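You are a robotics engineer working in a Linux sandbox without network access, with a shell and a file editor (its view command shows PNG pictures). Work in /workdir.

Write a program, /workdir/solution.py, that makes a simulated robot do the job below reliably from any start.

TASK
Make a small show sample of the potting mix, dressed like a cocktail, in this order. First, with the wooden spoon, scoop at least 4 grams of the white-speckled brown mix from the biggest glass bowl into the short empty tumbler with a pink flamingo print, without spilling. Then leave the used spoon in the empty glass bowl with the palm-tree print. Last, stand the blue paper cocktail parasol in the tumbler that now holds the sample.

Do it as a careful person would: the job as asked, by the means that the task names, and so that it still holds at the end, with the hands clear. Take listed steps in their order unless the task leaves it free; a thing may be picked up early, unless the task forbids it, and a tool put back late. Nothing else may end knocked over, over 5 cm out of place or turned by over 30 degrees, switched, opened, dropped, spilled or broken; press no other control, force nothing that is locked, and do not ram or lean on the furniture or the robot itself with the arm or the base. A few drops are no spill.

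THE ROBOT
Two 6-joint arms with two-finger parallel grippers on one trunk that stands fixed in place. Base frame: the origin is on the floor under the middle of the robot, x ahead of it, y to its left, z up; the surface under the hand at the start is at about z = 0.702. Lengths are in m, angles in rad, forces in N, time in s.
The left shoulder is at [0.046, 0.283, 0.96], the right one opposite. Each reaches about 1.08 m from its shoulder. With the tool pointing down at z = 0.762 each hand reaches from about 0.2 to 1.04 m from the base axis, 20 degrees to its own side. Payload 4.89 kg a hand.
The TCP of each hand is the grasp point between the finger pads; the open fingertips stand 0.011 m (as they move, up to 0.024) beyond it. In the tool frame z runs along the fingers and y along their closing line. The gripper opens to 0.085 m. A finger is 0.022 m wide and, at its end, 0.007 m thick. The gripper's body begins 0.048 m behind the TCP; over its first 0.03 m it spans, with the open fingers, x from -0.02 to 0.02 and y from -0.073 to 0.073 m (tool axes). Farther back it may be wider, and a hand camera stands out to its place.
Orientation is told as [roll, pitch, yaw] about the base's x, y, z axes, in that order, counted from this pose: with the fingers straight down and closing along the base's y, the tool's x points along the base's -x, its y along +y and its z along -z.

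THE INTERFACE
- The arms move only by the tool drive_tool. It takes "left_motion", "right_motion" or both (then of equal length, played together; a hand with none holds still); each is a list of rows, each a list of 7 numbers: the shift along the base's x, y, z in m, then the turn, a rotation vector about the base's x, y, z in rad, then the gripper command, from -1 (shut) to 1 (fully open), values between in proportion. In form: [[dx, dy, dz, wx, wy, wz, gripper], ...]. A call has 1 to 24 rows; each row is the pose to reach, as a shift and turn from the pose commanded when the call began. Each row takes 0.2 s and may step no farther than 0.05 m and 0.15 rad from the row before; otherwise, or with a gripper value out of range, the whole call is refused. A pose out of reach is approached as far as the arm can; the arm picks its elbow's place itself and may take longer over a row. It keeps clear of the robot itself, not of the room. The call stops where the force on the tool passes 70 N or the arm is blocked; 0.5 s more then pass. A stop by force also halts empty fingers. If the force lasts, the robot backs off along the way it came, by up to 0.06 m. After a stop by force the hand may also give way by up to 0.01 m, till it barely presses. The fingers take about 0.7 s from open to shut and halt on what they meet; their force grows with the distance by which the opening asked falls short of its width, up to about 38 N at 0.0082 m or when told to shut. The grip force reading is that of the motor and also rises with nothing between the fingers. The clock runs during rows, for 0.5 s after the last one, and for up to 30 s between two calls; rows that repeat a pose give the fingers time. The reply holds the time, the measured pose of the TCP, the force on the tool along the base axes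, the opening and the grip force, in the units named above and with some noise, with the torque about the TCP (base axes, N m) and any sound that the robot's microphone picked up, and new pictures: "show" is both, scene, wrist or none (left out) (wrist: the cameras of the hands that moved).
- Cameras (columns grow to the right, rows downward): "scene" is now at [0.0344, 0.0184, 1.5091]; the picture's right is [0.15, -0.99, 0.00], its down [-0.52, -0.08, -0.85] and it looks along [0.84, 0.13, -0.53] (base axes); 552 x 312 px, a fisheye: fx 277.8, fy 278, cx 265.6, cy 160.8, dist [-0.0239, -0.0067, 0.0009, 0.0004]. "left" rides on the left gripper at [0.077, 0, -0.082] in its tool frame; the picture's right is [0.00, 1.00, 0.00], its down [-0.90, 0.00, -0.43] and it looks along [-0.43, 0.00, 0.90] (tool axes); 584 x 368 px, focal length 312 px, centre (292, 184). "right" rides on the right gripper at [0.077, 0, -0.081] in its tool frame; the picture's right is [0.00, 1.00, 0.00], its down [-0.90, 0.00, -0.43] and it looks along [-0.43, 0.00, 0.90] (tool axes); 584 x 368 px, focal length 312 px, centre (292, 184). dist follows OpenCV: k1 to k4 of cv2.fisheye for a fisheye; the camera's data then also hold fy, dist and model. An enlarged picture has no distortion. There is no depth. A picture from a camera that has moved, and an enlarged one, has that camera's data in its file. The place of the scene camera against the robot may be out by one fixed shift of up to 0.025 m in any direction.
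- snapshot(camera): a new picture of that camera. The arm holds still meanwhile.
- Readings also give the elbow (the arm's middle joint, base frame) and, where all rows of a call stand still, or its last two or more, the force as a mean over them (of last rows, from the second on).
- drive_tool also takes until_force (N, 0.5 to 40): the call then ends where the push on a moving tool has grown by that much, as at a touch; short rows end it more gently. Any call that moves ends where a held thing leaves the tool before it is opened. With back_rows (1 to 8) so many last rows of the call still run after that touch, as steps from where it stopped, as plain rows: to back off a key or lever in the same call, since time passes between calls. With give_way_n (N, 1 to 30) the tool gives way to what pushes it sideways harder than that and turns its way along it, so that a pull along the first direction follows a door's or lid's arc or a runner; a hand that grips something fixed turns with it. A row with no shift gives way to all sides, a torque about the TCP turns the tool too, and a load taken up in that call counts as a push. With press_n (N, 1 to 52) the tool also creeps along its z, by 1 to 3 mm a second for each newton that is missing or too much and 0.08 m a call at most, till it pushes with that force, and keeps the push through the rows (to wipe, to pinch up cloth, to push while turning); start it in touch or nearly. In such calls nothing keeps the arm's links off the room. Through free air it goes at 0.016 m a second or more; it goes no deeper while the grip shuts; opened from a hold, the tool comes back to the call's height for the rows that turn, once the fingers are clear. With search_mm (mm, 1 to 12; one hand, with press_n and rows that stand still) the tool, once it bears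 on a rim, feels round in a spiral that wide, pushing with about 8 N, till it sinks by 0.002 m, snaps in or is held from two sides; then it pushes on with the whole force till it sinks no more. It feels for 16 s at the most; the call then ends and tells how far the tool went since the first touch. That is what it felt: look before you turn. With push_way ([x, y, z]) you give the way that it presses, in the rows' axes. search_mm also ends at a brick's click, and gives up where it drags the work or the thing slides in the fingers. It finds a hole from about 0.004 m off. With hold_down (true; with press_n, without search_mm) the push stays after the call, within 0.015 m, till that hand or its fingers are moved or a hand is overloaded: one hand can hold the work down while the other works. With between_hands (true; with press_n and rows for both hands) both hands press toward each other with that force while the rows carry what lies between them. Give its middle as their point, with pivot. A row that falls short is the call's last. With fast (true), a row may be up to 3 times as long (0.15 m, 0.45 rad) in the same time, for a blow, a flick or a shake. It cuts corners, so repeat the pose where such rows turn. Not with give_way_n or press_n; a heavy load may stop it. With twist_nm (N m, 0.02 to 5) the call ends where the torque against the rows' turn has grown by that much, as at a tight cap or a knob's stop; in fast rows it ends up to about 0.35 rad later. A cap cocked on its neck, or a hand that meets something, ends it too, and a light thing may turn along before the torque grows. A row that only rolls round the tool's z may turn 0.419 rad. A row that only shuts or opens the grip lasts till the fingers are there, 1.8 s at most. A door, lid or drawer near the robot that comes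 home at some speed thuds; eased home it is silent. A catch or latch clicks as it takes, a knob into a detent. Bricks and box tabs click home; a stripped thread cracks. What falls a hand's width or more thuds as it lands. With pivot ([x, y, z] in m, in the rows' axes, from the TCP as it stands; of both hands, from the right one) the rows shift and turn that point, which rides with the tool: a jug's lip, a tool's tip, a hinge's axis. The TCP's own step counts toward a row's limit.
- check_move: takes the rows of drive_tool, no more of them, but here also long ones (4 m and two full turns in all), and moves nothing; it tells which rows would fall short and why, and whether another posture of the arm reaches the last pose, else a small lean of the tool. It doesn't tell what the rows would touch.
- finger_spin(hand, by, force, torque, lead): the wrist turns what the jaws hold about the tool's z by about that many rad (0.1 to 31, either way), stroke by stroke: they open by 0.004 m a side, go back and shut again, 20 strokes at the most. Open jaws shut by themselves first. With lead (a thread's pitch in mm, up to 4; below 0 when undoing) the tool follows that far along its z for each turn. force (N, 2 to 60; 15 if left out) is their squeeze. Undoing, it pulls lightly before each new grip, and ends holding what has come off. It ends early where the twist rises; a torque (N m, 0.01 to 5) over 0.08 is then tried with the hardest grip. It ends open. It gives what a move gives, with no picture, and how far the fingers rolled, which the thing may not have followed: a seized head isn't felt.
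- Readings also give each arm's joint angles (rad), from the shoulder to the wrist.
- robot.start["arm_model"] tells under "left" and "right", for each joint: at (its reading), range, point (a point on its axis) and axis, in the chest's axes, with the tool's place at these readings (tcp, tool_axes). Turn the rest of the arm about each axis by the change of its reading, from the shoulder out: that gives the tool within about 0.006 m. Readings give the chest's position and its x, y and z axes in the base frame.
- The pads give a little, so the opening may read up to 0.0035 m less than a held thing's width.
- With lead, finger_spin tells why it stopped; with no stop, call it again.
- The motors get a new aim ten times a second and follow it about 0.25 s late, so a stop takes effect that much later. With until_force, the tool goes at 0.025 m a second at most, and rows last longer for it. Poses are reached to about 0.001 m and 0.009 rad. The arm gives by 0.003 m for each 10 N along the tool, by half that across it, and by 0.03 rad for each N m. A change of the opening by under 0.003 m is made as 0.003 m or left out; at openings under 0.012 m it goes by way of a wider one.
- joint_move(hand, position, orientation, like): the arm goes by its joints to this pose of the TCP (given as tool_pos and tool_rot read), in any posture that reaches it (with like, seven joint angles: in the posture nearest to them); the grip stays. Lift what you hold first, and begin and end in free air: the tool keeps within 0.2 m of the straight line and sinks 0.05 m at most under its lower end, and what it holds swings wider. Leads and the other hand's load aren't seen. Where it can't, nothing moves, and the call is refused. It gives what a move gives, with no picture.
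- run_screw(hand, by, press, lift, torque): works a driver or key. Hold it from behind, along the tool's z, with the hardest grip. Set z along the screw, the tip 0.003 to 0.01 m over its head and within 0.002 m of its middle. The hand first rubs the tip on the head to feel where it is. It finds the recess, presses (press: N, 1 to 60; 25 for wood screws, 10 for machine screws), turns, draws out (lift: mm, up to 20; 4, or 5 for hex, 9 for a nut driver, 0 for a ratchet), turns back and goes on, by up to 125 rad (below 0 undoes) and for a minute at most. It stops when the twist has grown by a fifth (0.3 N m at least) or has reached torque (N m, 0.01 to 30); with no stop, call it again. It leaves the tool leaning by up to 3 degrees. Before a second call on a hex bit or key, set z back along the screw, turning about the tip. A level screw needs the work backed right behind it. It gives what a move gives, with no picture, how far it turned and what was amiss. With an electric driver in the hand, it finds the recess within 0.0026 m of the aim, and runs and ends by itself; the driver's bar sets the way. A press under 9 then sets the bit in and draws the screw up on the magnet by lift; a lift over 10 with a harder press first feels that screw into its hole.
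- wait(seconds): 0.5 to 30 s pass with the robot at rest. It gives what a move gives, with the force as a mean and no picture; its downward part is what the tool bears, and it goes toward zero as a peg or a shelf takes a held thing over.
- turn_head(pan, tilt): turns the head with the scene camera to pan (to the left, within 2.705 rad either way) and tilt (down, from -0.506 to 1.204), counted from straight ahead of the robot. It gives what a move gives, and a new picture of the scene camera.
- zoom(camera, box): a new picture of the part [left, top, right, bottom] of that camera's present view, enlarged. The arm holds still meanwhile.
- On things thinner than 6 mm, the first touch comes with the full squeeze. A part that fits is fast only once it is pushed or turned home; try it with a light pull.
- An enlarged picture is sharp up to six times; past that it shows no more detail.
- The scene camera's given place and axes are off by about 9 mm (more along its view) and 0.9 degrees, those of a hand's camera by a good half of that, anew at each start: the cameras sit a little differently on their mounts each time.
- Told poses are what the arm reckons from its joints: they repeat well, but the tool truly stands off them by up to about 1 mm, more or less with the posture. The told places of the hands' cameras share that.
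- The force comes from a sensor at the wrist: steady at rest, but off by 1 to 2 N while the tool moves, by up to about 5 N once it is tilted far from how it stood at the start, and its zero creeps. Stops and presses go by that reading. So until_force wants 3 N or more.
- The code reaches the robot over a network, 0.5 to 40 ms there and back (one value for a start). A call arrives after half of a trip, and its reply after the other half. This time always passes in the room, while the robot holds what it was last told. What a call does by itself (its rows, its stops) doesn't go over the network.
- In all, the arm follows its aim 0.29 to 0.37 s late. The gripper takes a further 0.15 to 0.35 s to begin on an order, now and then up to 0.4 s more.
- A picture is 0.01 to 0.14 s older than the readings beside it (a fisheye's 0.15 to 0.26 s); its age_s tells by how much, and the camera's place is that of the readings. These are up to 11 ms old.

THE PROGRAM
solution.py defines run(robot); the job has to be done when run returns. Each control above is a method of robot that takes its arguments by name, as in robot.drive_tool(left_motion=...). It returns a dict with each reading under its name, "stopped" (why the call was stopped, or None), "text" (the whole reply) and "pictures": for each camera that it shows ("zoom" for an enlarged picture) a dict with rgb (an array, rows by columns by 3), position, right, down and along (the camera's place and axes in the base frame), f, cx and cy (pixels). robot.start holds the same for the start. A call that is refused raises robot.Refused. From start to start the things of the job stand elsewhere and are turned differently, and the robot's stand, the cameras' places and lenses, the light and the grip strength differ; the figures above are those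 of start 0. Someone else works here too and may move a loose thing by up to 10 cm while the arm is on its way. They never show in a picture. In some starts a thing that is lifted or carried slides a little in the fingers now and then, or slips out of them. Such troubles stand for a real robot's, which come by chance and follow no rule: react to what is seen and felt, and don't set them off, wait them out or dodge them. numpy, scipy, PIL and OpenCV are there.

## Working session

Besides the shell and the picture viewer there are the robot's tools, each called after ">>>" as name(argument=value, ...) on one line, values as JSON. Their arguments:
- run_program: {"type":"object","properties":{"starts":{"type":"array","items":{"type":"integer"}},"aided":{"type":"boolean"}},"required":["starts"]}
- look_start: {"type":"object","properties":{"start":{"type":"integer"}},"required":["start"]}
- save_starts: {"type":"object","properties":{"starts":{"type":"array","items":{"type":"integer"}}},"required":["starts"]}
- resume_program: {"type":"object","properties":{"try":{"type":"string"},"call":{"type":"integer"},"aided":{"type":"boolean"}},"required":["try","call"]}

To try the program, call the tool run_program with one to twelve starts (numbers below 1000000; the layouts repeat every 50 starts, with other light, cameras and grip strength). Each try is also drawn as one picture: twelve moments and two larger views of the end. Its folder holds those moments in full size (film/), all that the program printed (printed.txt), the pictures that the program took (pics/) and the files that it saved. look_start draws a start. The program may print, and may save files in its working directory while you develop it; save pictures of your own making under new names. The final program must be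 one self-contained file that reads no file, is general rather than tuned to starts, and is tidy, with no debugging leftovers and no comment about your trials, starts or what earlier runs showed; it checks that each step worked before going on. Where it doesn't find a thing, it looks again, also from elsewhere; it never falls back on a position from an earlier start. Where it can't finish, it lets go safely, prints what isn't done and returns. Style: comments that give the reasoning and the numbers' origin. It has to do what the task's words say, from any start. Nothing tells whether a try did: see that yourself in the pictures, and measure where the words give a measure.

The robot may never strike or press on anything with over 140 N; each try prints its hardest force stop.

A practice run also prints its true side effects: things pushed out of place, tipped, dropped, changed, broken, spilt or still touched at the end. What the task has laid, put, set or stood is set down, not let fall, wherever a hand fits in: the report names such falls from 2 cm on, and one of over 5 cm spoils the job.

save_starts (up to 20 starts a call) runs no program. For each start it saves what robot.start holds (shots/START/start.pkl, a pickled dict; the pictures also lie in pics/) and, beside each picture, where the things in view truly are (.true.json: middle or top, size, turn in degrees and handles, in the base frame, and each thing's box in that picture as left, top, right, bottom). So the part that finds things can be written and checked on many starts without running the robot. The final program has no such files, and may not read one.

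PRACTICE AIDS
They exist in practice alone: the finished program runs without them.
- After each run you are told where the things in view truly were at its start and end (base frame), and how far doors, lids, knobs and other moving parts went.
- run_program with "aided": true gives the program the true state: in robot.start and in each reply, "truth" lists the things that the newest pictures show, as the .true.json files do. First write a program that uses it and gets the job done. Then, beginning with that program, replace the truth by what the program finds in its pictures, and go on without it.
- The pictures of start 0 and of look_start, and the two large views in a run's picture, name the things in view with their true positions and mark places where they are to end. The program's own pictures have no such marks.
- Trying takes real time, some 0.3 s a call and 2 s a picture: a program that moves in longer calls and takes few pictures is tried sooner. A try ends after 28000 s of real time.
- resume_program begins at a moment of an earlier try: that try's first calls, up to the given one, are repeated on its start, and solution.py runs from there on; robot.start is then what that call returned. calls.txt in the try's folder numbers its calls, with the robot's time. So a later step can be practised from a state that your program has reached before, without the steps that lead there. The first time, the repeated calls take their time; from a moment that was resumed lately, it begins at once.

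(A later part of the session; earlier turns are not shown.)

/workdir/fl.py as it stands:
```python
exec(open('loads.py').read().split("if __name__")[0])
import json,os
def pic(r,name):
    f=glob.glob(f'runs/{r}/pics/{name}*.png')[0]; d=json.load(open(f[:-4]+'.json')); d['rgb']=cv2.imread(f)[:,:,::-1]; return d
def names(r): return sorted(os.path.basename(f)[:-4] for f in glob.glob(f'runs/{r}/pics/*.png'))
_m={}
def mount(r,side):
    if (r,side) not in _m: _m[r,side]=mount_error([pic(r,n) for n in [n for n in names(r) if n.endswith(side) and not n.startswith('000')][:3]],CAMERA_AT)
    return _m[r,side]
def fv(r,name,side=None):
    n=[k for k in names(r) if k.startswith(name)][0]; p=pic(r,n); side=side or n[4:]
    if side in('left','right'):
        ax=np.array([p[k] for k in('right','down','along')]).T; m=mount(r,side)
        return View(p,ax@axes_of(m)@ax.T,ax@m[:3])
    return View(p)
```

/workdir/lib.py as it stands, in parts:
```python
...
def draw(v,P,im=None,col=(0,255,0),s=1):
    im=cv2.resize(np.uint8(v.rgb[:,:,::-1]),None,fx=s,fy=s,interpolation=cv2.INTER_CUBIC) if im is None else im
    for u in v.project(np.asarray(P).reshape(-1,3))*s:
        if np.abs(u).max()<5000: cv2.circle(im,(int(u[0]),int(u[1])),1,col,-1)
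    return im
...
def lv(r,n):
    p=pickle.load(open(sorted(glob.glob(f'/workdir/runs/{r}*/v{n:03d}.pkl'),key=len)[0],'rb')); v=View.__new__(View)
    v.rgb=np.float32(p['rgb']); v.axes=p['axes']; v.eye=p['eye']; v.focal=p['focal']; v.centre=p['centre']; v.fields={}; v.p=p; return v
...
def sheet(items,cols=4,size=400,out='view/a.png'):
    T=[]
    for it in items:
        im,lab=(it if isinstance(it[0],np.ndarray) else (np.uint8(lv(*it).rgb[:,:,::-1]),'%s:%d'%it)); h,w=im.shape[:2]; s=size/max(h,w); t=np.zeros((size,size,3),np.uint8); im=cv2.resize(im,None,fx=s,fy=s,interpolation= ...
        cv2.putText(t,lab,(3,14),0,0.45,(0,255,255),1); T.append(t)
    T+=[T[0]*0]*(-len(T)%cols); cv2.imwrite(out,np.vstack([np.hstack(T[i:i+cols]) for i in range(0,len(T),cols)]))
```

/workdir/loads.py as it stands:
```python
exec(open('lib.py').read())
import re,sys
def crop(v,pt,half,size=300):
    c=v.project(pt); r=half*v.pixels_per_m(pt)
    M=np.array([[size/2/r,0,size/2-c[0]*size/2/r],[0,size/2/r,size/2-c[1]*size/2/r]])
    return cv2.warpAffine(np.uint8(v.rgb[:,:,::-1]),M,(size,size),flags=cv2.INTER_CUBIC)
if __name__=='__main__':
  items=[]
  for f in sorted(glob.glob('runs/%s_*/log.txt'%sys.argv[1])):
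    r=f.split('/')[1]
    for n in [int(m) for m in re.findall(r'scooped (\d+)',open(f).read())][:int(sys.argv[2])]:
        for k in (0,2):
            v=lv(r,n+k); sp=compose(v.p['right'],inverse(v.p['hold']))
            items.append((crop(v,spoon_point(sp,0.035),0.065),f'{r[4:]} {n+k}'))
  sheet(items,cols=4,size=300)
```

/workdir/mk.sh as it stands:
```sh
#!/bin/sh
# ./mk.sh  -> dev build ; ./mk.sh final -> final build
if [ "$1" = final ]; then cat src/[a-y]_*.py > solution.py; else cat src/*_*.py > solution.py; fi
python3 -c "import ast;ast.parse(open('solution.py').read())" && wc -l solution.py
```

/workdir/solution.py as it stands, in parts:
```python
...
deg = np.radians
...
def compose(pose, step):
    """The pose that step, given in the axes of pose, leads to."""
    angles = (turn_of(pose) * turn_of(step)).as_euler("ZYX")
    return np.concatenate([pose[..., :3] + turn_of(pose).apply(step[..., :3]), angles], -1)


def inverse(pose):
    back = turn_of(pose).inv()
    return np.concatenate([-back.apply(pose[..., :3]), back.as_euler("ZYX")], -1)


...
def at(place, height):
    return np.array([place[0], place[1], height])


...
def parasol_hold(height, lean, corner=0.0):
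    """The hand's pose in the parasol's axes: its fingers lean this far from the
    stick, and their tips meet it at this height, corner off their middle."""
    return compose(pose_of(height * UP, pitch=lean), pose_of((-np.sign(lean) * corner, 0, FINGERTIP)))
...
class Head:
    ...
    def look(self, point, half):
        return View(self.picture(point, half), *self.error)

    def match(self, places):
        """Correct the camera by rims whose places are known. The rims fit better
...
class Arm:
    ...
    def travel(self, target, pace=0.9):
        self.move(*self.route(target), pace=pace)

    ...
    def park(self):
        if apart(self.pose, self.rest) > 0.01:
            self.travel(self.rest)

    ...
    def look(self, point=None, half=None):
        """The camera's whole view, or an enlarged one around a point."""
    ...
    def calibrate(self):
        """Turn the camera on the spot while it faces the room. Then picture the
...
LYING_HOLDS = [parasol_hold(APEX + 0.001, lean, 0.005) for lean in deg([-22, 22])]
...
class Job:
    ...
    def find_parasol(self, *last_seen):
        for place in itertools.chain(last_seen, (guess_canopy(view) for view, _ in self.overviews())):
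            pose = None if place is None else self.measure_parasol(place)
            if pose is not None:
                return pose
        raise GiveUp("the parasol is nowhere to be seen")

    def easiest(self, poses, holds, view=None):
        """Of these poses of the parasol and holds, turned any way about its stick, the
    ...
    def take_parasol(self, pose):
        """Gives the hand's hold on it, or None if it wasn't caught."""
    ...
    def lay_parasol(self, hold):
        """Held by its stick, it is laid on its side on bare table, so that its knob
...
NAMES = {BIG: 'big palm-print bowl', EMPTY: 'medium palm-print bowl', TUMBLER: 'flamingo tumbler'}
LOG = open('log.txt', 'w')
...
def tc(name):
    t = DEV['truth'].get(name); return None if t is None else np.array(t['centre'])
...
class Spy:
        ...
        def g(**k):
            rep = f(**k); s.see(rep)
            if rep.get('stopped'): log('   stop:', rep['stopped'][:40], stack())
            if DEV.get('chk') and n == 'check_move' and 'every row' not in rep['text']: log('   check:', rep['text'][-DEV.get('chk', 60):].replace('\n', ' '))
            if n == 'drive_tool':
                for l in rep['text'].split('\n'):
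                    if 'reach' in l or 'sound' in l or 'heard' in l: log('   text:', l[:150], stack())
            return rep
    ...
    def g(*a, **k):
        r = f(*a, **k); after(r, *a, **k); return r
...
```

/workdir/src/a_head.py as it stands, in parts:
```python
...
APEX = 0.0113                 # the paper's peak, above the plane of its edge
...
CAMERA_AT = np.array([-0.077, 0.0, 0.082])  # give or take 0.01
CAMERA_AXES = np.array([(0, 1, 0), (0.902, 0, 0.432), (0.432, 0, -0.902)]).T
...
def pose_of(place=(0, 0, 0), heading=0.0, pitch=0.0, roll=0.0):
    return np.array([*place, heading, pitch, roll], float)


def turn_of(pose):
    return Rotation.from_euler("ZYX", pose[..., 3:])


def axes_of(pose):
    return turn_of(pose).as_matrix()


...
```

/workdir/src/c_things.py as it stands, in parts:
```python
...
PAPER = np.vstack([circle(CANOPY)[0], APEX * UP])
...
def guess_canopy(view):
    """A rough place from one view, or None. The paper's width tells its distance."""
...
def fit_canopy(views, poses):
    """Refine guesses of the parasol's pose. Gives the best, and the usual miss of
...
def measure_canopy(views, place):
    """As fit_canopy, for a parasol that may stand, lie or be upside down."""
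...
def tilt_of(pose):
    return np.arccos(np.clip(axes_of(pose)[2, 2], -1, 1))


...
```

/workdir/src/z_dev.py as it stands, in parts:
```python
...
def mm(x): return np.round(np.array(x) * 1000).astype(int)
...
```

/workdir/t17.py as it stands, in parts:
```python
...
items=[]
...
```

View /workdir/view/a.png

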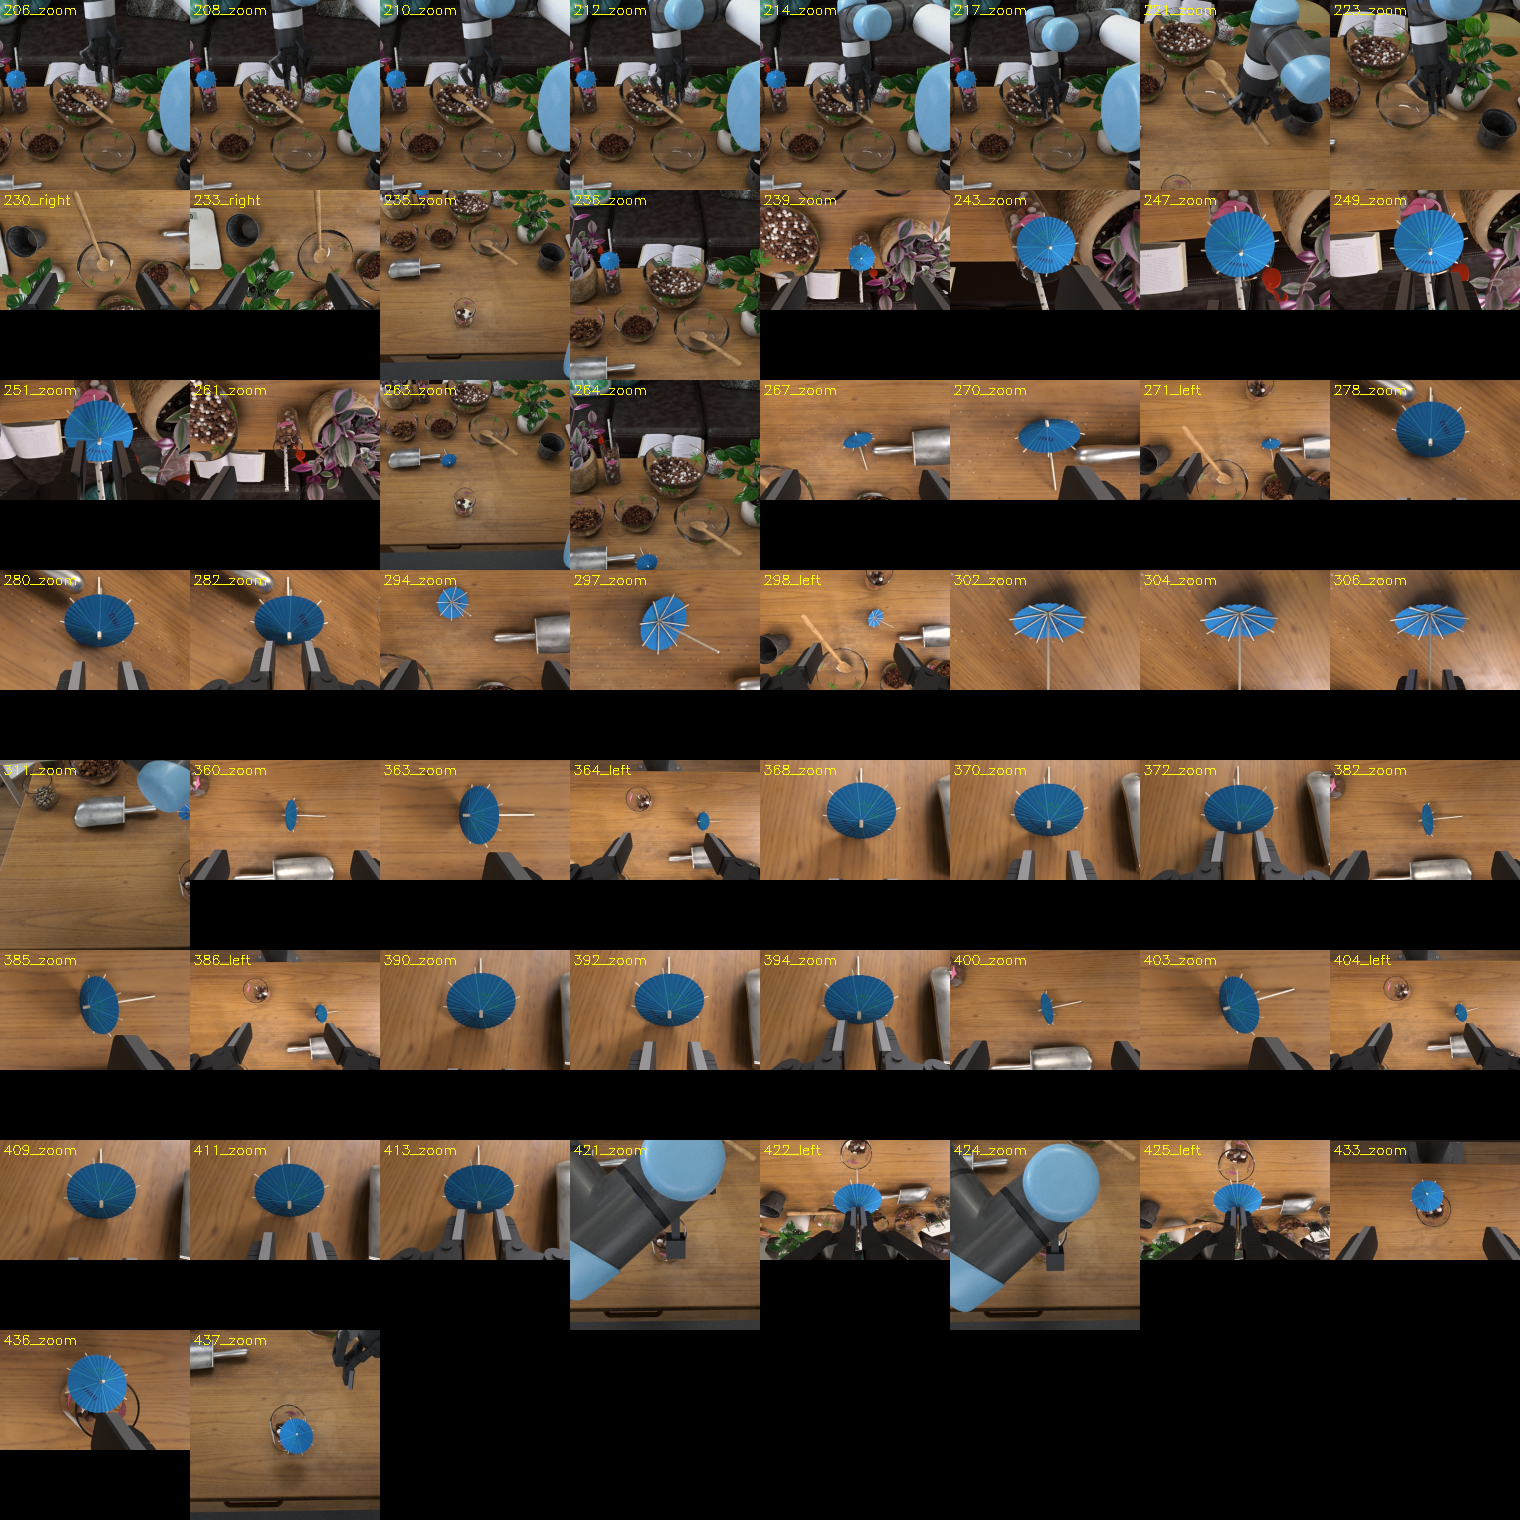

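```bash
cd /workdir && cat > t20.py <<'E'
exec(open('fl.py').read())
for r in sorted(glob.glob('runs/057_*')+glob.glob('runs/04[456]_*')):
    r=r[5:]; o=[]
    for side,s in (('left',1),('right',-1)):
        N=[n for n in names(r) if n.endswith(side) and not n.startswith('000')][:3]; p=pic(r,N[2])
        hand=pose_of((0.36,0.45*s,1.08),pitch=0.5); told=(p['position']-hand[:3])@axes_of(hand)
        o.append(f"{side} told {mm((told-CAMERA_AT)@CAMERA_AXES)} true {mm(mount(r,side)[:3])}")
    print(r,*o)
E
python3 t20.py
```

```text
044_start10 left told [-0.3  0.9  1.3] true [-0.2  1.5  4.1] right told [0.1 0.4 3.7] true [-4.8  4.4 -8.7]
044_start11 left told [-0.3  0.8  1.4] true [-0.8 -1.   3.7] right told [ 0.3  0.5 -1.1] true [-1.1 -0.3 -4.6]
044_start13 left told [-1.4  1.   0.9] true [-0.9 -1.6  6.6] right told [0.1 0.7 0. ] true [ 3.2  2.3 -0.4]
044_start14 left told [1.  0.5 1.4] true [2.7 2.7 0.3] right told [ 1.6 -1.  -0.5] true [ 5.   2.1 -0.5]
044_start2 left told [-1.  -0.1  0.2] true [-4.8 -3.8  9.8] right told [ 0.7 -0.6 -0.4] true [-3.9  0.   0.4]
044_start54 left told [-0.9  0.9  0.7] true [-2.6  0.4  3. ] right told [-0.1  0.9 -0.3] true [1.6 1.2 3.4]
044_start56 left told [0.  0.2 0.8] true [-3.2 -5.9 18.8] right told [-0.1  1.9  0.3] true [ 3.6 -7.  -0.8]
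044_start62 left told [ 0.6 -0.6  1.1] true [ 4.  -1.  -3.9] right told [ 1.2 -0.1  0.3] true [-4.   2.9 -1.2]
044_start7 left told [0.4 1.9 0.5] true [-2.8 -2.4  1.4] right told [-0.1  0.7  0.1] true [-8.  -2.1  6.1]
044_start8 left told [-0.4  0.3  1.4] true [ 0.2  1.6 -1.9] right told [-0.2 -0.3 -0.2] true [4.4 5.  4.3]
045_start11 left told [-0.3  1.   0.3] true [-0.8 -1.   3.7] right told [ 0.4  0.3 -0.2] true [-1.1 -0.3 -4.6]
045_start14 left told [ 0.1 -0.   2.1] true [2.7 2.7 0.3] right told [1.  0.4 0.1] true [ 5.   2.1 -0.5]
045_start57 left told [-0.4  0.9  0.8] true [-0.7 -1.8  1.6] right told [-1.4  1.2 -0.1] true [ 1.4 -1.8  6.4]
045_start58 left told [-0.9 -0.1  1.8] true [-7.7 -2.1  5.6] right told [-0.5 -0.5  0.8] true [ 2.4 -2.7  3.7]
045_start62 left told [ 0.6 -0.6  1.1] true [ 4.  -1.  -3.9] right told [0.8 0.7 0.5] true [-4.   2.9 -1.2]
045_start65 left told [-0.2  0.7  2.6] true [ 0.  -2.8 -9.2] right told [ 0.9  0.3 -0.2] true [ 1.8 -0.5 13.9]
045_start66 left told [0.1 0.2 1.5] true [-3.9  1.6 -7.3] right told [0.3 0.5 0.4] true [0.2 1.2 8.6]
045_start69 left told [-0.5  0.7  0.7] true [2.1 5.1 4.1] right told [-0.5  0.8  6.3] true [-2.6 -2.9 -9.1]
046_start101 left told [-0.6  0.6  0.7] true [-0.  -1.3  3.5] right told [-0.4  0.5  0.5] true [ 2.1 -1.6 -2.9]
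046_start102 left told [-0.3  0.2  1.7] true [ 0.7 -3.4  6.8] right told [-0.3  0.6 -0.6] true [ 1.9  6.2 12.9]
046_start103 left told [-0.6 -0.8  1.5] true [-5.6 -1.   8.7] right told [1.7 1.6 0.1] true [ 0.4 -3.6  1.3]
046_start104 left told [-1.2 -0.1  1. ] true [2.2 0.  2. ] right told [-0.4  0.  -0.4] true [-1.5 -7.4 -6.9]
046_start105 left told [0.7 1.5 1.2] true [-0.5  0.1 13. ] right told [0.7 1.1 0. ] true [ 5.4  0.9 10.9]
046_start109 left told [-0.3  0.5  1.1] true [ 2.2  3.1 13.6] right told [ 0.9  1.8 -0. ] true [ 0.3 -5.6 -2.1]
046_start110 left told [0.3 0.6 0.6] true [ 1.5  1.6 -1.3] right told [ 1.1  0.1 -0. ] true [ 0.   0.7 -5.1]
046_start113 left told [0.5 0.3 0.6] true [-5.4  4.4 -1.3] right told [ 1.1  0.2 -0.2] true [-2.9  3.3  2.8]
057_start20 left told [-0.3 -0.2  1.4] true [-0.5  1.7 -2.6] right told [ 1.1 -0.6 -0.3] true [-0.  -2.9 -4.9]
057_start21 left told [ 0.1 -0.   0.3] true [-3.6  6.7  1. ] right told [-0.5  1.7 -0. ] true [-2.4 -2.4  9.6]
057_start22 left told [-0.8  1.5  0.8] true [-0.6  1.5 -2. ] right told [ 0.2  0.1 -0.1] true [0.1 1.8 2.2]
057_start23 left told [-0.9  0.8  0.3] true [-3.1 -5.4  6. ] right told [-0.4  0.3  0.6] true [-0.8 -2.  -2.4]
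057_start24 left told [-0.3  0.6  1. ] true [-2.9 -4.7  0.5] right told [0.2 0.1 0.1] true [ 1.4 -3.4  2.9]
057_start25 left told [-0.4  0.3  1.2] true [0.8 1.2 1.1] right told [ 0.8  0.6 -0.2] true [ 3.2 -3.3 -5.8]
057_start26 left told [-0.3  0.2  0.9] true [ 0.   0.4 -2.6] right told [ 0.1 -0.4  0. ] true [-1.  -2.2 -0.2]
057_start27 left told [ 0.  -1.   1.7] true [-0.8 -0.4 -5.4] right told [ 1.2 -0.9 -0.5] true [-2.4 -3.5 -5.3]
057_start28 left told [-1.3  1.3  1.4] true [ 3.4 -6.   1.6] right told [ 0.  -0.2  0.1] true [-1.  -9.  -6.5]
057_start29 left told [-0.4 -0.3  1. ] true [-0.9  0.9  5.7] right told [-0.7  0.7 10.6] true [ 5.1 -2.2 -8.7]
```

```bash
cd /workdir && cat > t20.py <<'E'
exec(open('fl.py').read())
r='057_start21'; items=[]
for grp in (('278','280','282'),('368','370','372'),('390','392','394'),('409','411','413')):
    V=[fv(r,n,'left') for n in grp]
    pose,miss=measure_canopy([V[0],V[2]],guess_canopy(V[0])); pose,miss=fit_canopy(V,[pose])
    one=fit_canopy(V[2:],[pose])[0]
    p=pic(r,grp[2]); print(grp,mm(pose[:3]),np.degrees(tilt_of(pose)),mm(miss),'last only',mm((one-pose)[:3]@axes_of(pose)))
    im=draw(V[2],pose[:3]+turn_of(pose).apply(np.vstack([PAPER,[[0,0,APEX+k*0.002] for k in range(5)]])))
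    items.append((im[:,100:-100],grp[2]))
items.append((pic(r,'422')['rgb'][120:300,200:380,::-1].copy(),'422'))
items.append((pic(r,'363')['rgb'][:,100:-100,::-1].copy(),'363'))
sheet(items,cols=3,size=450)
E
python3 t20.py
```

```text
('278', '280', '282') [500.   41.5 730.7] 70.45629914253013 0.1 last only [ 0.5 -0.1 -0.6]
('368', '370', '372') [388.3 192.8 730.8] 70.47228449006646 0.1 last only [-0.  -0.4 -0.4]
('390', '392', '394') [393.5 192.6 730.9] 70.49807128168793 0.1 last only [ 0.1 -0.4 -0.5]
('409', '411', '413') [396.5 191.1 730.4] 70.2560499765879 0.1 last only [ 0.3  0.1 -0.3]
```

View /workdir/view/a.png

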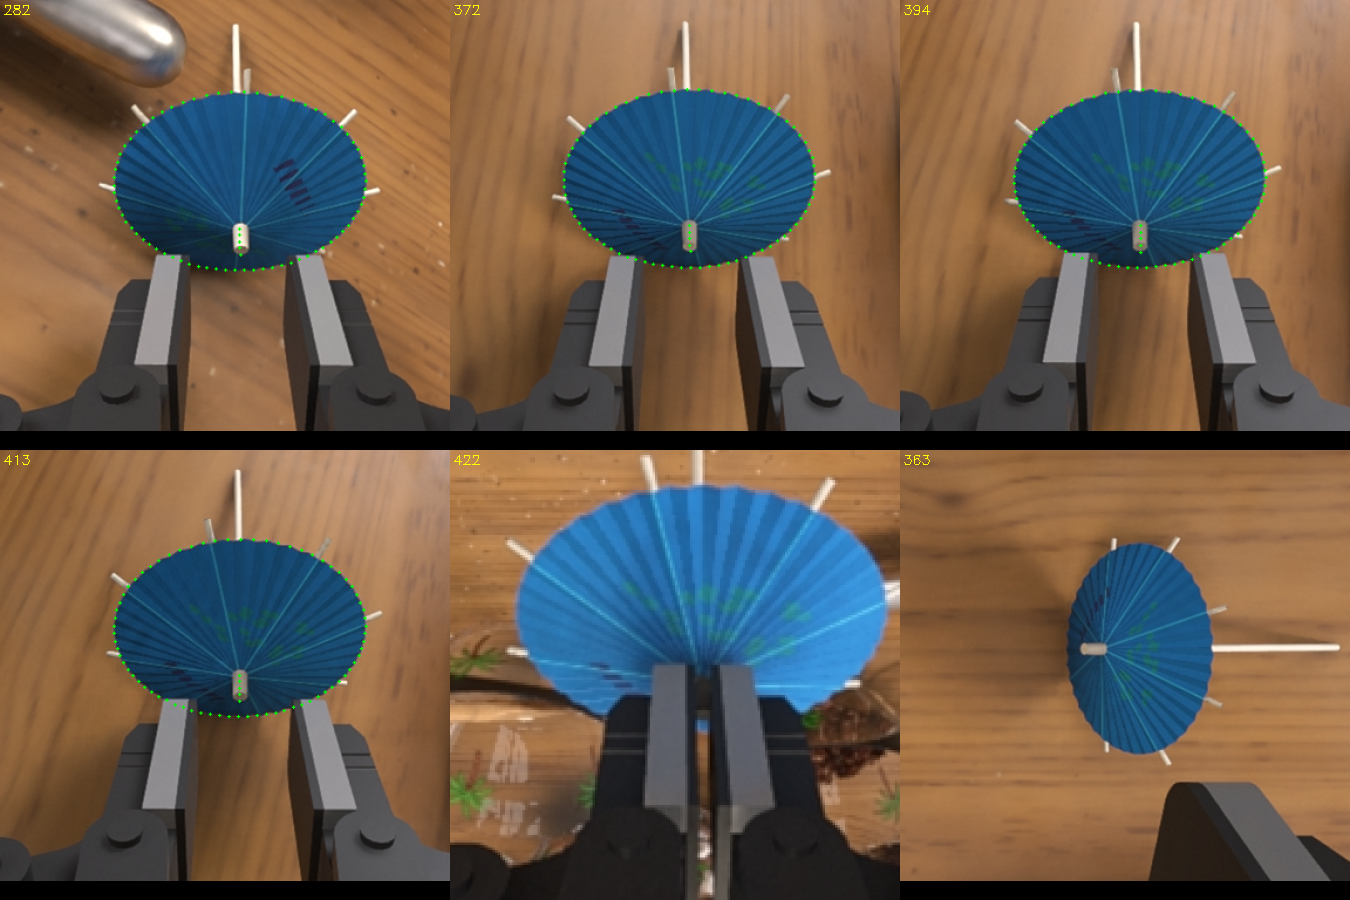

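```bash
cd /workdir && grep -h "left the tool\|stop: the held\|stop:" runs/04[4-9]*/log.txt runs/05*/log.txt | grep -v "force\|push" | awk '{$1="";print}' | sort | uniq -c | sort -rn | head -20; grep -c "left the\|held thing" runs/0[345]*/log.txt | grep -v ":0"; grep -h "canopy.* 70\.\| 7[01]\.[0-9] " runs/05[0-6]*/log.txt | grep canopy | tail -8; cat exp_drop2.py
```

```text
      4  stop: stopped in row 6 (left hand): the held t stand_parasol>take_parasol
      2  stop: stopped in row 7 (right hand): the held fill_tumbler>take_spoon_to_work>carry_spoon
      2  stop: stopped in row 6 (right hand): the held fill_tumbler>take_spoon_to_work>carry_spoon
      2  stop: stopped in row 11 (left hand): the held stand_parasol>set_parasol>close_in
      1  stop: stopped in row 9 (right hand): the held fill_tumbler>take_spoon_to_work>carry_spoon
      1  stop: stopped in row 8 (left hand): the held t stand_parasol>set_parasol>close_in
      1  stop: stopped in row 5 (left hand): the held t stand_parasol>take_parasol
      1  stop: stopped in row 16 (left hand): the held stand_parasol>set_parasol>close_in
      1  stop: stopped in row 12 (left hand): the held stand_parasol>set_parasol>close_in
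      1  stop: stopped in row 10 (left hand): the held stand_parasol>set_parasol>close_in
287.2   canopy 16 2 [509 -49 731] 70.3 70 miss 0.1 [ 0  0 -1]
288.3   canopy 17 1 [509 -48 730] 70.3 70 miss 0.0 [0 1 0]
288.3   canopy 17 3 [509 -48 730] 70.0 70 miss 0.1 [0 1 0]
511.7   canopy 74 2 [423 209 730] 70.0 70 miss 0.2 [-1 -1  0]
512.8   canopy 75 1 [422 209 730] 70.0 70 miss 0.1 [-1  0  0]
512.8   canopy 75 3 [423 209 730] 70.0 70 miss 0.2 [-1  0  0]
626.2   canopy 103 2 [424 214 731] 70.2 70 miss 0.1 [ 0 -1  0]
627.3   canopy 104 1 [424 215 730] 70.2 70 miss 0.0 [-1 -1  1]

def run(robot):
    spy = Spy(robot)
    pics = {s: spy.snapshot(camera=s)['pictures'][s] for s in ('left', 'right')}
    spy.start = dict(robot.start, pictures=pics)
    j = Job(spy); arm = j.left
    def state():
        arm.park(); j.head.look(np.array([0.6, 0.05, 0.75]), 0.4); t = DEV['truth']['paper cocktail parasol']; return t['centre'], t['tilt']
    try:
        arm.park(); arm.calibrate()
        j.head.look(np.array([0.6, -0.05, 0.75]), 0.4)
        j.places = {g: at(tc(n), g.rim) for g, n in NAMES.items()}; j.head.match(j.places)
        if FIRST: j.stand_parasol(); print('ok', state())
        for share in SHARES:
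            hold = None
            while hold is None: hold = j.take_parasol(j.find_parasol())
            a = np.r_[GLASS, 0.97]; b = at(j.places[TUMBLER], 0.97); p = a + share * (b - a); d = unit(b - a)
            with suppress(Slipped):
                arm.travel(pose_of(p - 0.14 * d))
                arm.release(); arm.width = 0.0
                rows = arm.rows(np.array([arm.pose + pose_of(k * d) for k in (0.015, 0.05, 0.09, 0.13, 0.17, 0.2)]))
                for r in rows['left_motion'][1:]: r[6] = -0.6
                arm.note(spy.drive_tool(**rows))
            arm.fingers(0.03); s = state(); log('DROPPED', share, s); print('dropped', share, s, end=' ')
            t0 = DEV['t']
            j.stand_parasol(); print('ok', state()[1], int(DEV['t'] - t0))
    except Exception: traceback.print_exc(file=LOG); print(traceback.format_exc()[-200:])
```

```bash
cd /workdir && for f in runs/0[2345]*/log.txt; do if grep -q "the held" $f; then echo "== $f"; grep -E "the held|parasol taken|parasol set|DROPPED|easiest [12] " $f | cut -c1-120 | awk '/easiest/{e=$3" "$4;next} /taken/{printf("%s take(%s,%s,%s)",$1,e,$4,$5);next} /held/{printf(" LOST[%s %s]\n",$1,$NF);next} /set/{printf(" set\n");next} /DROPPED/{printf(" drop\n")}'; echo; fi; done 2>&1 | cut -c1-170 | head -120
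```

```text
== runs/028_start7/log.txt
 LOST[225.1 held]

== runs/032_start9/log.txt
 LOST[84.6 fill_tumbler>take_spoon_to_work>lay_spoon>bring_spoon>close_in]
285.6 take(,True,0.003) set

== runs/033_start16/log.txt
 LOST[55.8 fill_tumbler>take_spoon_to_work>carry_spoon>lay_spoon>bring_spoo]
353.2 take(,True,0.0036) set

== runs/033_start18/log.txt
210.4 take(,True,0.0032) LOST[213.0 stand_parasol>set_parasol>close_in]

== runs/034_start18/log.txt
 LOST[215.4 held]

== runs/039_start18/log.txt
252.3 take(,True,0.004) LOST[281.2 stand_parasol>take_parasol]
 LOST[299.4 stand_parasol>take_parasol]
317.1 take(2 (array([-7,,True,0.0036) set
362.1 take(1 (array([,True,0.0036) drop
384.3 take(1 (array([,False,0.0203)398.8 take(1 (array([,True,0.0036) set
438.6 take(1 (array([,True,0.0036) drop

== runs/040_start18/log.txt
483.7 take(,True,0.004)518.3 take(2 (array([-9,,True,0.0029) set
564.0 take(1 (array([,True,0.0036) drop
598.7 take(2 (array([-2,,False,0.02)626.1 take(2 (array([-9,,False,0.02)651.9 take(2 (array([,True,0.0032) set
700.1 take(1 (array([,True,0.0032) LOST[703.6 held]
 drop

== runs/042_start18/log.txt
 LOST[253.2 take_parasol]
277.4 take(,True,0.004) LOST[279.2 t]

== runs/043_start18/log.txt
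 LOST[253.4 take_parasol]
272.3 take(,True,0.004) LOST[307.7 take_parasol]
329.0 take(2 (array([-1,,True,0.0032) LOST[333.8 held]
354.9 take(2 (array([-4,,True,0.0032)393.1 take(2 (array([-3,,True,0.0032)423.9 take(2 (array([-4,,True,0.0032)469.6 take(2 (array([-4,,True,0.0032)494.1 take(2 (array([-
== runs/044_start14/log.txt
 LOST[90.2 fill_tumbler>take_spoon_to_work>carry_spoon]

== runs/044_start56/log.txt
214.6 take(1 (array([,True,0.0035) LOST[217.2 stand_parasol>set_parasol>close_in]
248.3 take(1 (array([,True,0.0039) LOST[290.2 stand_parasol>take_parasol]
310.5 take(2 (array([-4,,True,0.0031) set

== runs/046_start109/log.txt
 LOST[55.9 fill_tumbler>take_spoon_to_work>carry_spoon]
 LOST[95.9 fill_tumbler>take_spoon_to_work>carry_spoon]
298.2 take(1 (array([,True,0.0036) set

== runs/046_start113/log.txt
 LOST[79.9 fill_tumbler>take_spoon_to_work>carry_spoon]
 LOST[184.7 fill_tumbler>take_spoon_to_work>carry_spoon]
393.0 take(1 (array([,True,0.0034) LOST[396.0 stand_parasol>set_parasol>close_in]
428.4 take(1 (array([,True,0.0042)468.9 take(2 (array([,False,0.0201)493.6 take(2 (array([-4,,True,0.003) LOST[501.6 stand_parasol>set_parasol>close_in]
505.1 take(2 None,False,0.0851)508.8 take(2 None,False,0.0851)512.5 take(2 None,False,0.0851)516.3 take(2 None,False,0.0851)520.0 take(2 None,False,0.0851)523.7 take(2 No
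== runs/051_start113/log.txt
532.5 take(1 (array([,True,0.0034) set
571.1 take(1 (array([,True,0.0034) drop
 LOST[599.2 stand_parasol>take_parasol]
 LOST[614.3 stand_parasol>take_parasol]
634.5 take(2 None,True,0.0042)674.1 take(2 (array([-4,,True,0.003) set
719.3 take(1 (array([,True,0.0034) drop
748.0 take(2 None,True,0.0034)787.1 take(2 (array([-4,,True,0.003) LOST[794.0 stand_parasol>set_parasol>close_in]
810.2 take(1 (array([-4,,True,0.0042)853.5 take(2 (array([-3,,True,0.003) LOST[855.7 stand_parasol>set_parasol>close_in]
874.1 take(2 None,False,0.0198)885.4 take(2 None,False,0.0201)902.2 take(2 None,True,0.0034)941.5 take(2 (array([-1,,True,0.003) set
987.5 take(1 (array([,True,0.0034) drop
1021.7 take(1 (array([,True,0.0042)1061.0 take(2 (array([-4,,True,0.003) LOST[1063.8 stand_parasol>set_parasol>close_in]
1089.2 take(2 None,False,0.0201)1103.9 take(2 None,True,0.0034)1147.6 take(2 (array([-1,,True,0.003) set
1193.5 take(1 (array([,True,0.0034) drop
 LOST[1222.6 stand_parasol>take_parasol]
 LOST[1252.7 stand_parasol>take_parasol]
1282.4 take(1 (array([,True,0.0042)1322.2 take(2 (array([-4,,True,0.003) set
1364.8 take(1 (array([,True,0.0034) drop
1394.5 take(1 (array([,True,0.0034) set
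1433.8 take(1 (array([,True,0.0034) drop
1466.0 take(1 (array([,True,0.0034) set
```

```bash
cd /workdir && cat > exp_knob.py <<'E'

def run(robot):
    spy = Spy(robot); j = Job(spy); arm = j.left
    def seat(hold):
        pose = compose(arm.pose, inverse(hold)); v = arm.look(pose[:3], 0.05)
        f, miss = fit_canopy([v], [pose]); d = (f[:3] - pose[:3]) @ axes_of(pose) * 1000
        return '(%.1f %.1f|%d)' % (d[0], d[2], v.n)
    def carry(hold):
        s = '%.4f ' % arm.gap + seat(hold)
        try:
            _, h = j.easiest([pose_of((0.42, 0.1, 0.87))], [hold])
            for p in ((0.42, 0.1, 0.87), (0.45, 0.35, 0.87)):
                arm.travel(compose(pose_of(p), h)); s += seat(hold)
            pose = j.lay_parasol(hold)
        except Slipped:
            s += ' LOST'; pose = None
        return s, pose
    try:
        arm.calibrate(); j.right.park()
        j.head.look(np.array([0.6, -0.05, 0.75]), 0.4)
        j.places = {g: at(tc(n), g.rim) for g, n in NAMES.items()}; j.head.match(j.places)
        hold = j.take_parasol(j.find_parasol()); s, pose = carry(hold); print('standing', s)
        for var in VARIANTS:
            LYING_HOLDS[:] = [parasol_hold(APEX + var[1] / 1000, l, var[2] / 1000) for l in deg([-var[0], var[0]])]
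            for _ in range(4):
                pose = j.find_parasol(*([] if pose is None else [pose[:3]]))
                try: hold = j.take_parasol(pose)
                except Slipped: print(var, 'lost in lift'); break
                if hold is None: print(var, 'missed'); break
                if hold[2] < 0: pose = j.lay_parasol(hold); continue
                s, pose = carry(hold); print(var, s); break
    except Exception: traceback.print_exc(file=LOG); print(traceback.format_exc()[-300:])
E
./mk.sh && (echo "VARIANTS=[(22,1,5),(22,1,5),(0,1,0),(0,0,0),(0,-1,0),(10,0,0),(22,0,0),(22,-1,0)]"; cat exp_knob.py) >> solution.py
```

```text
1461 solution.py
```

>>> run_program(starts=[21], aided=true)

```text
start 21: the program ran to its end; ended at 235 s after 373 calls; force stops 0; side effects: none; picture: runs/059_start21/film.png
truly, at the start (base frame, m): wooden spoon middle [0.495, -0.115, 0.71], turned 88.0 degrees; big palm-print bowl middle [0.85, -0.056, 0.758], turned -90.0 degrees; flamingo tumbler middle [0.321, -0.015, 0.745], turned -104.0 degrees; medium palm-print bowl middle [0.625, -0.125, 0.742], turned -85.0 degrees; paper cocktail parasol middle [0.871, 0.169, 0.83], turned -85.0 degrees; potted climbing plant middle [0.74, -0.32, 0.815], turned -90.0 degrees; small nursery pot middle [0.545, -0.37, 0.744], turned -90.0 degrees; small flamingo bowl middle [0.66, 0.245, 0.738], turned -35.0 degrees; flour scoop middle [0.515, 0.18, 0.723], turned -86.0 degrees; small palm-print bowl middle [0.675, 0.075, 0.738], turned -70.0 degrees; kitchen scale middle [0.585, -0.575, 0.711], turned -90.0 degrees; flamingo stirrer middle [0.888, 0.179, 0.808], turned -89.0 degrees; plain glass tumbler middle [0.565, 0.375, 0.745], turned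 -20.0 degrees; spotted paper straw middle [0.892, 0.165, 0.825], turned -88.0 degrees; flamingo tumbler middle [0.929, -0.21, 0.745], turned -90.0 degrees; palm-print tumbler middle [0.69, 0.385, 0.745], turned 0.0 degrees
truly, at the end (base frame, m): wooden spoon middle [0.495, -0.115, 0.71], turned 88.0 degrees; big palm-print bowl middle [0.85, -0.056, 0.758], turned -90.0 degrees; flamingo tumbler middle [0.321, -0.015, 0.745], turned -104.0 degrees; medium palm-print bowl middle [0.625, -0.125, 0.742], turned -85.0 degrees; paper cocktail parasol middle [0.273, 0.103, 0.72], turned -164.0 degrees; flour scoop middle [0.515, 0.18, 0.723], turned -86.0 degrees; plain glass tumbler middle [0.565, 0.375, 0.745], turned -20.0 degrees; small flamingo bowl middle [0.66, 0.245, 0.738], turned -35.0 degrees; small nursery pot middle [0.545, -0.37, 0.744], turned -90.0 degrees; left table drawer middle [0.405, 0.057, 0.597], slid to 0.0 (shut 0.0, open 0.3); small palm-print bowl middle [0.675, 0.075, 0.738], turned -70.0 degrees; palm-print tumbler middle [0.69, 0.385, 0.745], turned 0.0 degrees; kitchen scale tare button middle [0.499, -0.63, 0.721], slid to -0.0 (shut 0.0, open 0.002)
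truly, parts that move: pull-out reading board slides from 0 (shut) to 150 (open) mm: 150 at the start, 150 to 150 on the way, 150 at the end; left table drawer slides from 0 (shut) to 300 (open) mm: 0 at the start, 0 to 0 on the way, 0 at the end; kitchen scale tare button slides from 0 (shut) to 2 (open) mm: -0 at the start, -0 to -0 on the way, -0 at the end
standing 0.0032 (-0.1 -0.8|9)(-1.0 -4.5|10)(-1.1 -4.4|11) LOST
(22, 1, 5) lost in lift
(22, 1, 5) 0.0032 (0.1 -1.0|36)(-0.1 -1.3|37)(-0.0 -1.1|38)
(0, 1, 0) 0.0032 (0.7 -0.4|46)(0.1 -0.9|47)(0.3 -0.8|48) LOST
e(part, **options) for part in np.split(poses, calls))
  File "solution.py", line 715, in <genexpr>
    return all(self.drive(part, **options) for part in np.split(poses, calls))
               ~~~~~~~~~~^^^^^^^^^^^^^^^^^
  File "solution.py", line 683, in drive
    raise Slipped
<run_path>.Slipped
```

```bash
cd /workdir && grep -v "canopy" runs/059_start21/log.txt | cut -c1-150 | awk '/easiest 2/{n++; if(n>2)next} !/easiest 2/{n=0} {print}' | head -70; cat > t20.py <<'E'
exec(open('loads.py').read().split("if __name__")[0])
items=[]
for n in (9,10,11,36,38,46,48):
    v=lv('059_start21',n); items.append((np.uint8(v.rgb[:,100:-100,::-1]),str(n)))
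sheet(items,cols=4,size=330)
E
python3 t20.py
```

```text
  8.2 mount left [-3  7  0] -0.1
 11.1 head True [-3 10 18] ('big bowl', [850, -56], array([0, 0])) ('empty bowl', [625, -125], array([0, 0])) ('tumbler', [321, -15], array([0, 0]))
 17.6   easiest 1 (array([ 0,  0, 35]), array([ -0. , -30.8,   7.1]))
 27.6 parasol taken True 0.0032 [-2  1 -2]
 27.6    * MOVED flamingo stirrer [-3 -1  0] tilt 15 
 27.6   easiest 1 (array([ 0,  0, 35]), array([0., 0., 0.]))
 37.1   easiest 2 (array([-4, -2, 36]), array([39.1, 42.7, 41.1]))
 37.1   easiest 2 (array([-2,  4, 36]), array([-14. ,  20.5, -63.3]))
 37.1   easiest 1 (array([ 0,  0, 35]), array([ 24.1,  56.8, -61.8]))
 42.7    stop: stopped in row 16 (left hand): the held  lay_parasol
 42.7    text: heard: thud lay_parasol
 45.5    * MOVED paper cocktail parasol [ 11 -10  -1] tilt 148 find_parasol>overviews
 49.5   easiest 5 (array([ -9,   2, -55]), array([ 20.2, -19.5,  -3.6]))
 61.5    stop: stopped in row 6 (left hand): the held t take_parasol
 65.6   easiest 5 (array([ -7,   7, -55]), array([ 56.8, -22.4, -16.2]))
 78.8 parasol taken True 0.004 [ 0 -1 -1]
 78.8   easiest 2 (array([-4,  0, 36]), array([ 0., 53.,  0.]))
 78.8   easiest 2 (array([-2,  4, 36]), array([-14. ,  20.5, -63.3]))
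 78.8   easiest 1 (array([ -9,   0, -55]), array([90., 55.,  0.]))
 94.8    * MOVED paper cocktail parasol [ 5  3 -6] tilt 70 lay_parasol
106.2   easiest 2 (array([-4, -1, 36]), array([-66.9,  45.7,  17.6]))
118.4 parasol taken True 0.0032 [ 0  0 -1]
118.4   easiest 1 (array([-4,  0, 36]), array([  0., -22.,   0.]))
133.5   easiest 2 (array([-4, -1, 36]), array([22. , 50.2, 23. ]))
133.5   easiest 2 (array([-2,  4, 36]), array([-14. ,  20.5, -63.3]))
133.5   easiest 1 (array([-4,  1, 36]), array([ 68. ,  50.2, -23. ]))
148.8    stop: stopped in row 4 (left hand): the force  lay_parasol
150.7    * MOVED paper cocktail parasol [-6 -3 -5] tilt 70 lay_parasol
161.3   easiest 2 (array([ 0,  0, 36]), array([  5.8,  -2.3, -68.8]))
177.0 parasol taken True 0.0032 [ 1 -1 -1]
177.0   easiest 1 (array([ 0,  0, 36]), array([0., 0., 0.]))
188.5   easiest 2 (array([ 0,  0, 36]), array([ 0., 75.,  0.]))
188.5   easiest 2 (array([ 0,  0, 36]), array([ -1. ,  68.9, -44. ]))
188.5   easiest 1 (array([ 0,  0, 36]), array([ 24.1,  56.8, -61.8]))
198.2    stop: stopped in row 17 (left hand): the held  lay_parasol
198.2    text: heard: thud lay_parasol
211.1   easiest 2 None
211.1   easiest 5 None
211.1   easiest 5 (array([-12,  12, -38]), array([-72.2,  31.1,  -2.6]))
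224.9 parasol taken True 0.0036 [-2  2  1]
224.9   easiest 2 (array([ 0,  0, 35]), array([ 0., 75.,  0.]))
224.9   easiest 2 (array([ 0,  0, 35]), array([ -1. ,  68.9, -44. ]))
224.9   easiest 1 (array([-17,   0, -38]), array([90., 25., -0.]))
235.2    stop: stopped in row 16 (left hand): the held  lay_parasol
235.2    text: heard: thud lay_parasol
Traceback (most recent call last):
  File "solution.py", line 1492, in run
    if hold[2] < 0: pose = j.lay_parasol(hold); continue
                           ~~~~~~~~~~~~~^^^^^^
  File "solution.py", line 1310, in lay_parasol
    arm.travel(raised(compose(*pair), 0.1))
    ~~~~~~~~~~^^^^^^^^^^^^^^^^^^^^^^^^^^^^^
  File "solution.py", line 725, in travel
    self.move(*self.route(target), pace=pace)
    ~~~~~~~~~^^^^^^^^^^^^^^^^^^^^^^^^^^^^^^^^
  File "solution.py", line 715, in move
    return all(self.drive(part, **options) for part in np.split(poses, calls))
  File "solution.py", line 715, in <genexpr>
    return all(self.drive(part, **options) for part in np.split(poses, calls))
               ~~~~~~~~~~^^^^^^^^^^^^^^^^^
  File "solution.py", line 683, in drive
    raise Slipped
<run_path>.Slipped
```

View /workdir/view/a.png

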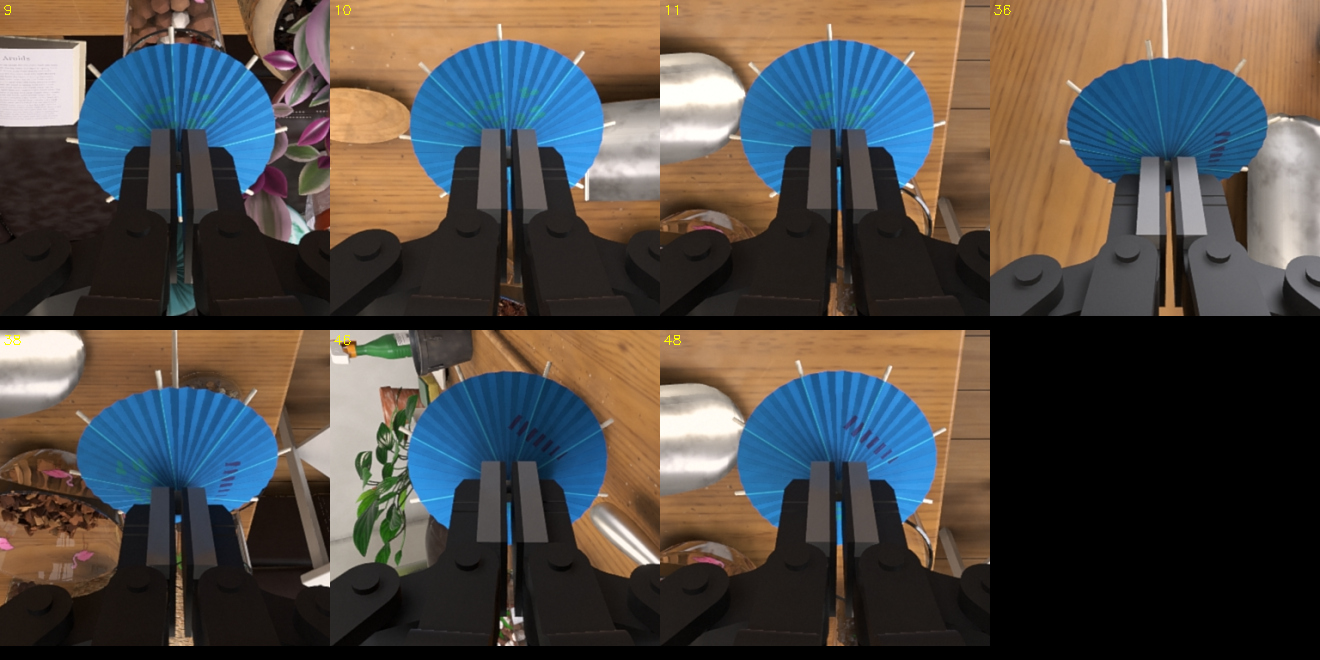

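```bash
cd /workdir && for r in 049_start113 050_start113 051_start113 052_start113 053_start113 055_start102 044_start56; do echo "== $r"; grep -v "canopy\|easiest\|stirrer\|straw" runs/$r/log.txt | cut -c1-130 | tail -9; done; cat exp_drop.py | tail -15
```

```text
== 049_start113
    ~~~~~~~~~^^^^^^^^^^^^^^^^^^^^^^^^^^^^^^^^^^^^^^^^^^^^^^^^^^^^^^^^^^^^^^^^^^^^^^^^
  File "solution.py", line 716, in move
    return all(self.drive(part, **options) for part in np.split(poses, calls))
  File "solution.py", line 716, in <genexpr>
    return all(self.drive(part, **options) for part in np.split(poses, calls))
               ~~~~~~~~~~^^^^^^^^^^^^^^^^^
  File "solution.py", line 688, in drive
    raise GiveUp(f"the {self.side} arm stopped short ({stopped or 'out of reach'})")
<run_path>.GiveUp: the left arm stopped short (out of reach)
== 050_start113
Traceback (most recent call last):
  File "solution.py", line 1467, in run
    if FIRST: j.stand_parasol(); print('ok', state())
              ~~~~~~~~~~~~~~~^^
  File "solution.py", line 1340, in stand_parasol
    pose = self.lay_parasol(hold)
  File "solution.py", line 1302, in lay_parasol
    raise GiveUp("no room to lay the parasol down")
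<run_path>.GiveUp: no room to lay the parasol down
== 051_start113
1433.8 parasol taken True 0.0034 [0 0 1]
1443.4    * MOVED paper cocktail parasol [ -48  -11 -153] tilt 15 
1443.4    text: heard: thud 
1449.4 DROPPED 0.4 ([0.725, 0.085, 0.75], 15)
1466.0 parasol taken True 0.0034 [0 1 0]
1470.7   track 261 tumbler 0.0 q 0.54 [0 0]
1472.0   track 262 tumbler 0.0 q 0.48 [0 0]
1479.1 parasol set -150.0 [-1 -1  0]
1483.2   track 265 tumbler 0.0 q 0.48 [0 0]
== 052_start113
== 053_start113
== 055_start102
  File "solution.py", line 1484, in run
    j.stand_parasol(); print('ok', state()[1], int(DEV['t'] - t0))
    ~~~~~~~~~~~~~~~^^
  File "solution.py", line 1339, in stand_parasol
    for _ in tries(10, "the parasol doesn't come to stand in the tumbler"):
             ~~~~~^^^^^^^^^^^^^^^^^^^^^^^^^^^^^^^^^^^^^^^^^^^^^^^^^^^^^^^^
  File "solution.py", line 859, in tries
    raise GiveUp(trouble)
<run_path>.GiveUp: the parasol doesn't come to stand in the tumbler
== 044_start56
248.3    check: ol turned by [0.052, -0.175, 0.192] rad about the base axes)
269.5    * MOVED paper cocktail parasol [ 1  6 -9] tilt 70 stand_parasol>lay_parasol
290.2    stop: stopped in row 5 (left hand): the held t stand_parasol>take_parasol
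310.5 parasol taken True 0.0031 [ 1 -1  0]
315.6   track 71 tumbler 0.0 q 0.70 [1 1]
316.8   track 72 tumbler 0.0 q 0.67 [1 1]
324.0 parasol set -150.0 [-2 -1 -1]
327.3   track 75 tumbler 0.0 q 0.45 [1 1]
332.3 end; real 512 s

def run(robot):
    spy = Spy(robot)
    pics = {s: spy.snapshot(camera=s)['pictures'][s] for s in ('left', 'right')}
    spy.start = dict(robot.start, pictures=pics)
    j = Job(spy); arm = j.left
    arm.mount = MOUNT
    arm.width = 0; arm.hold = PARASOL_HOLD; arm.taken_at = arm.place
    with suppress(Slipped): arm.travel(pose_of(DROP[:3], 0, *deg(DROP[3:])))
    arm.fingers(0.03); arm.park()
    j.head.look(at(DROP, 0.75), 0.3); t = DEV['truth']['paper cocktail parasol']; print(t); c = np.array(t['centre'])
    for off in ((0, 0, 0), (0.0, 0.1, 0)):
        arm.face(c + off); arm.look(c, 0.12); arm.step((-0.03, -0.12, 0)); arm.look(c, 0.08)grep: runs/052_start113/log.txt: No such file or directory
grep: runs/053_start113/log.txt: No such file or directory
```

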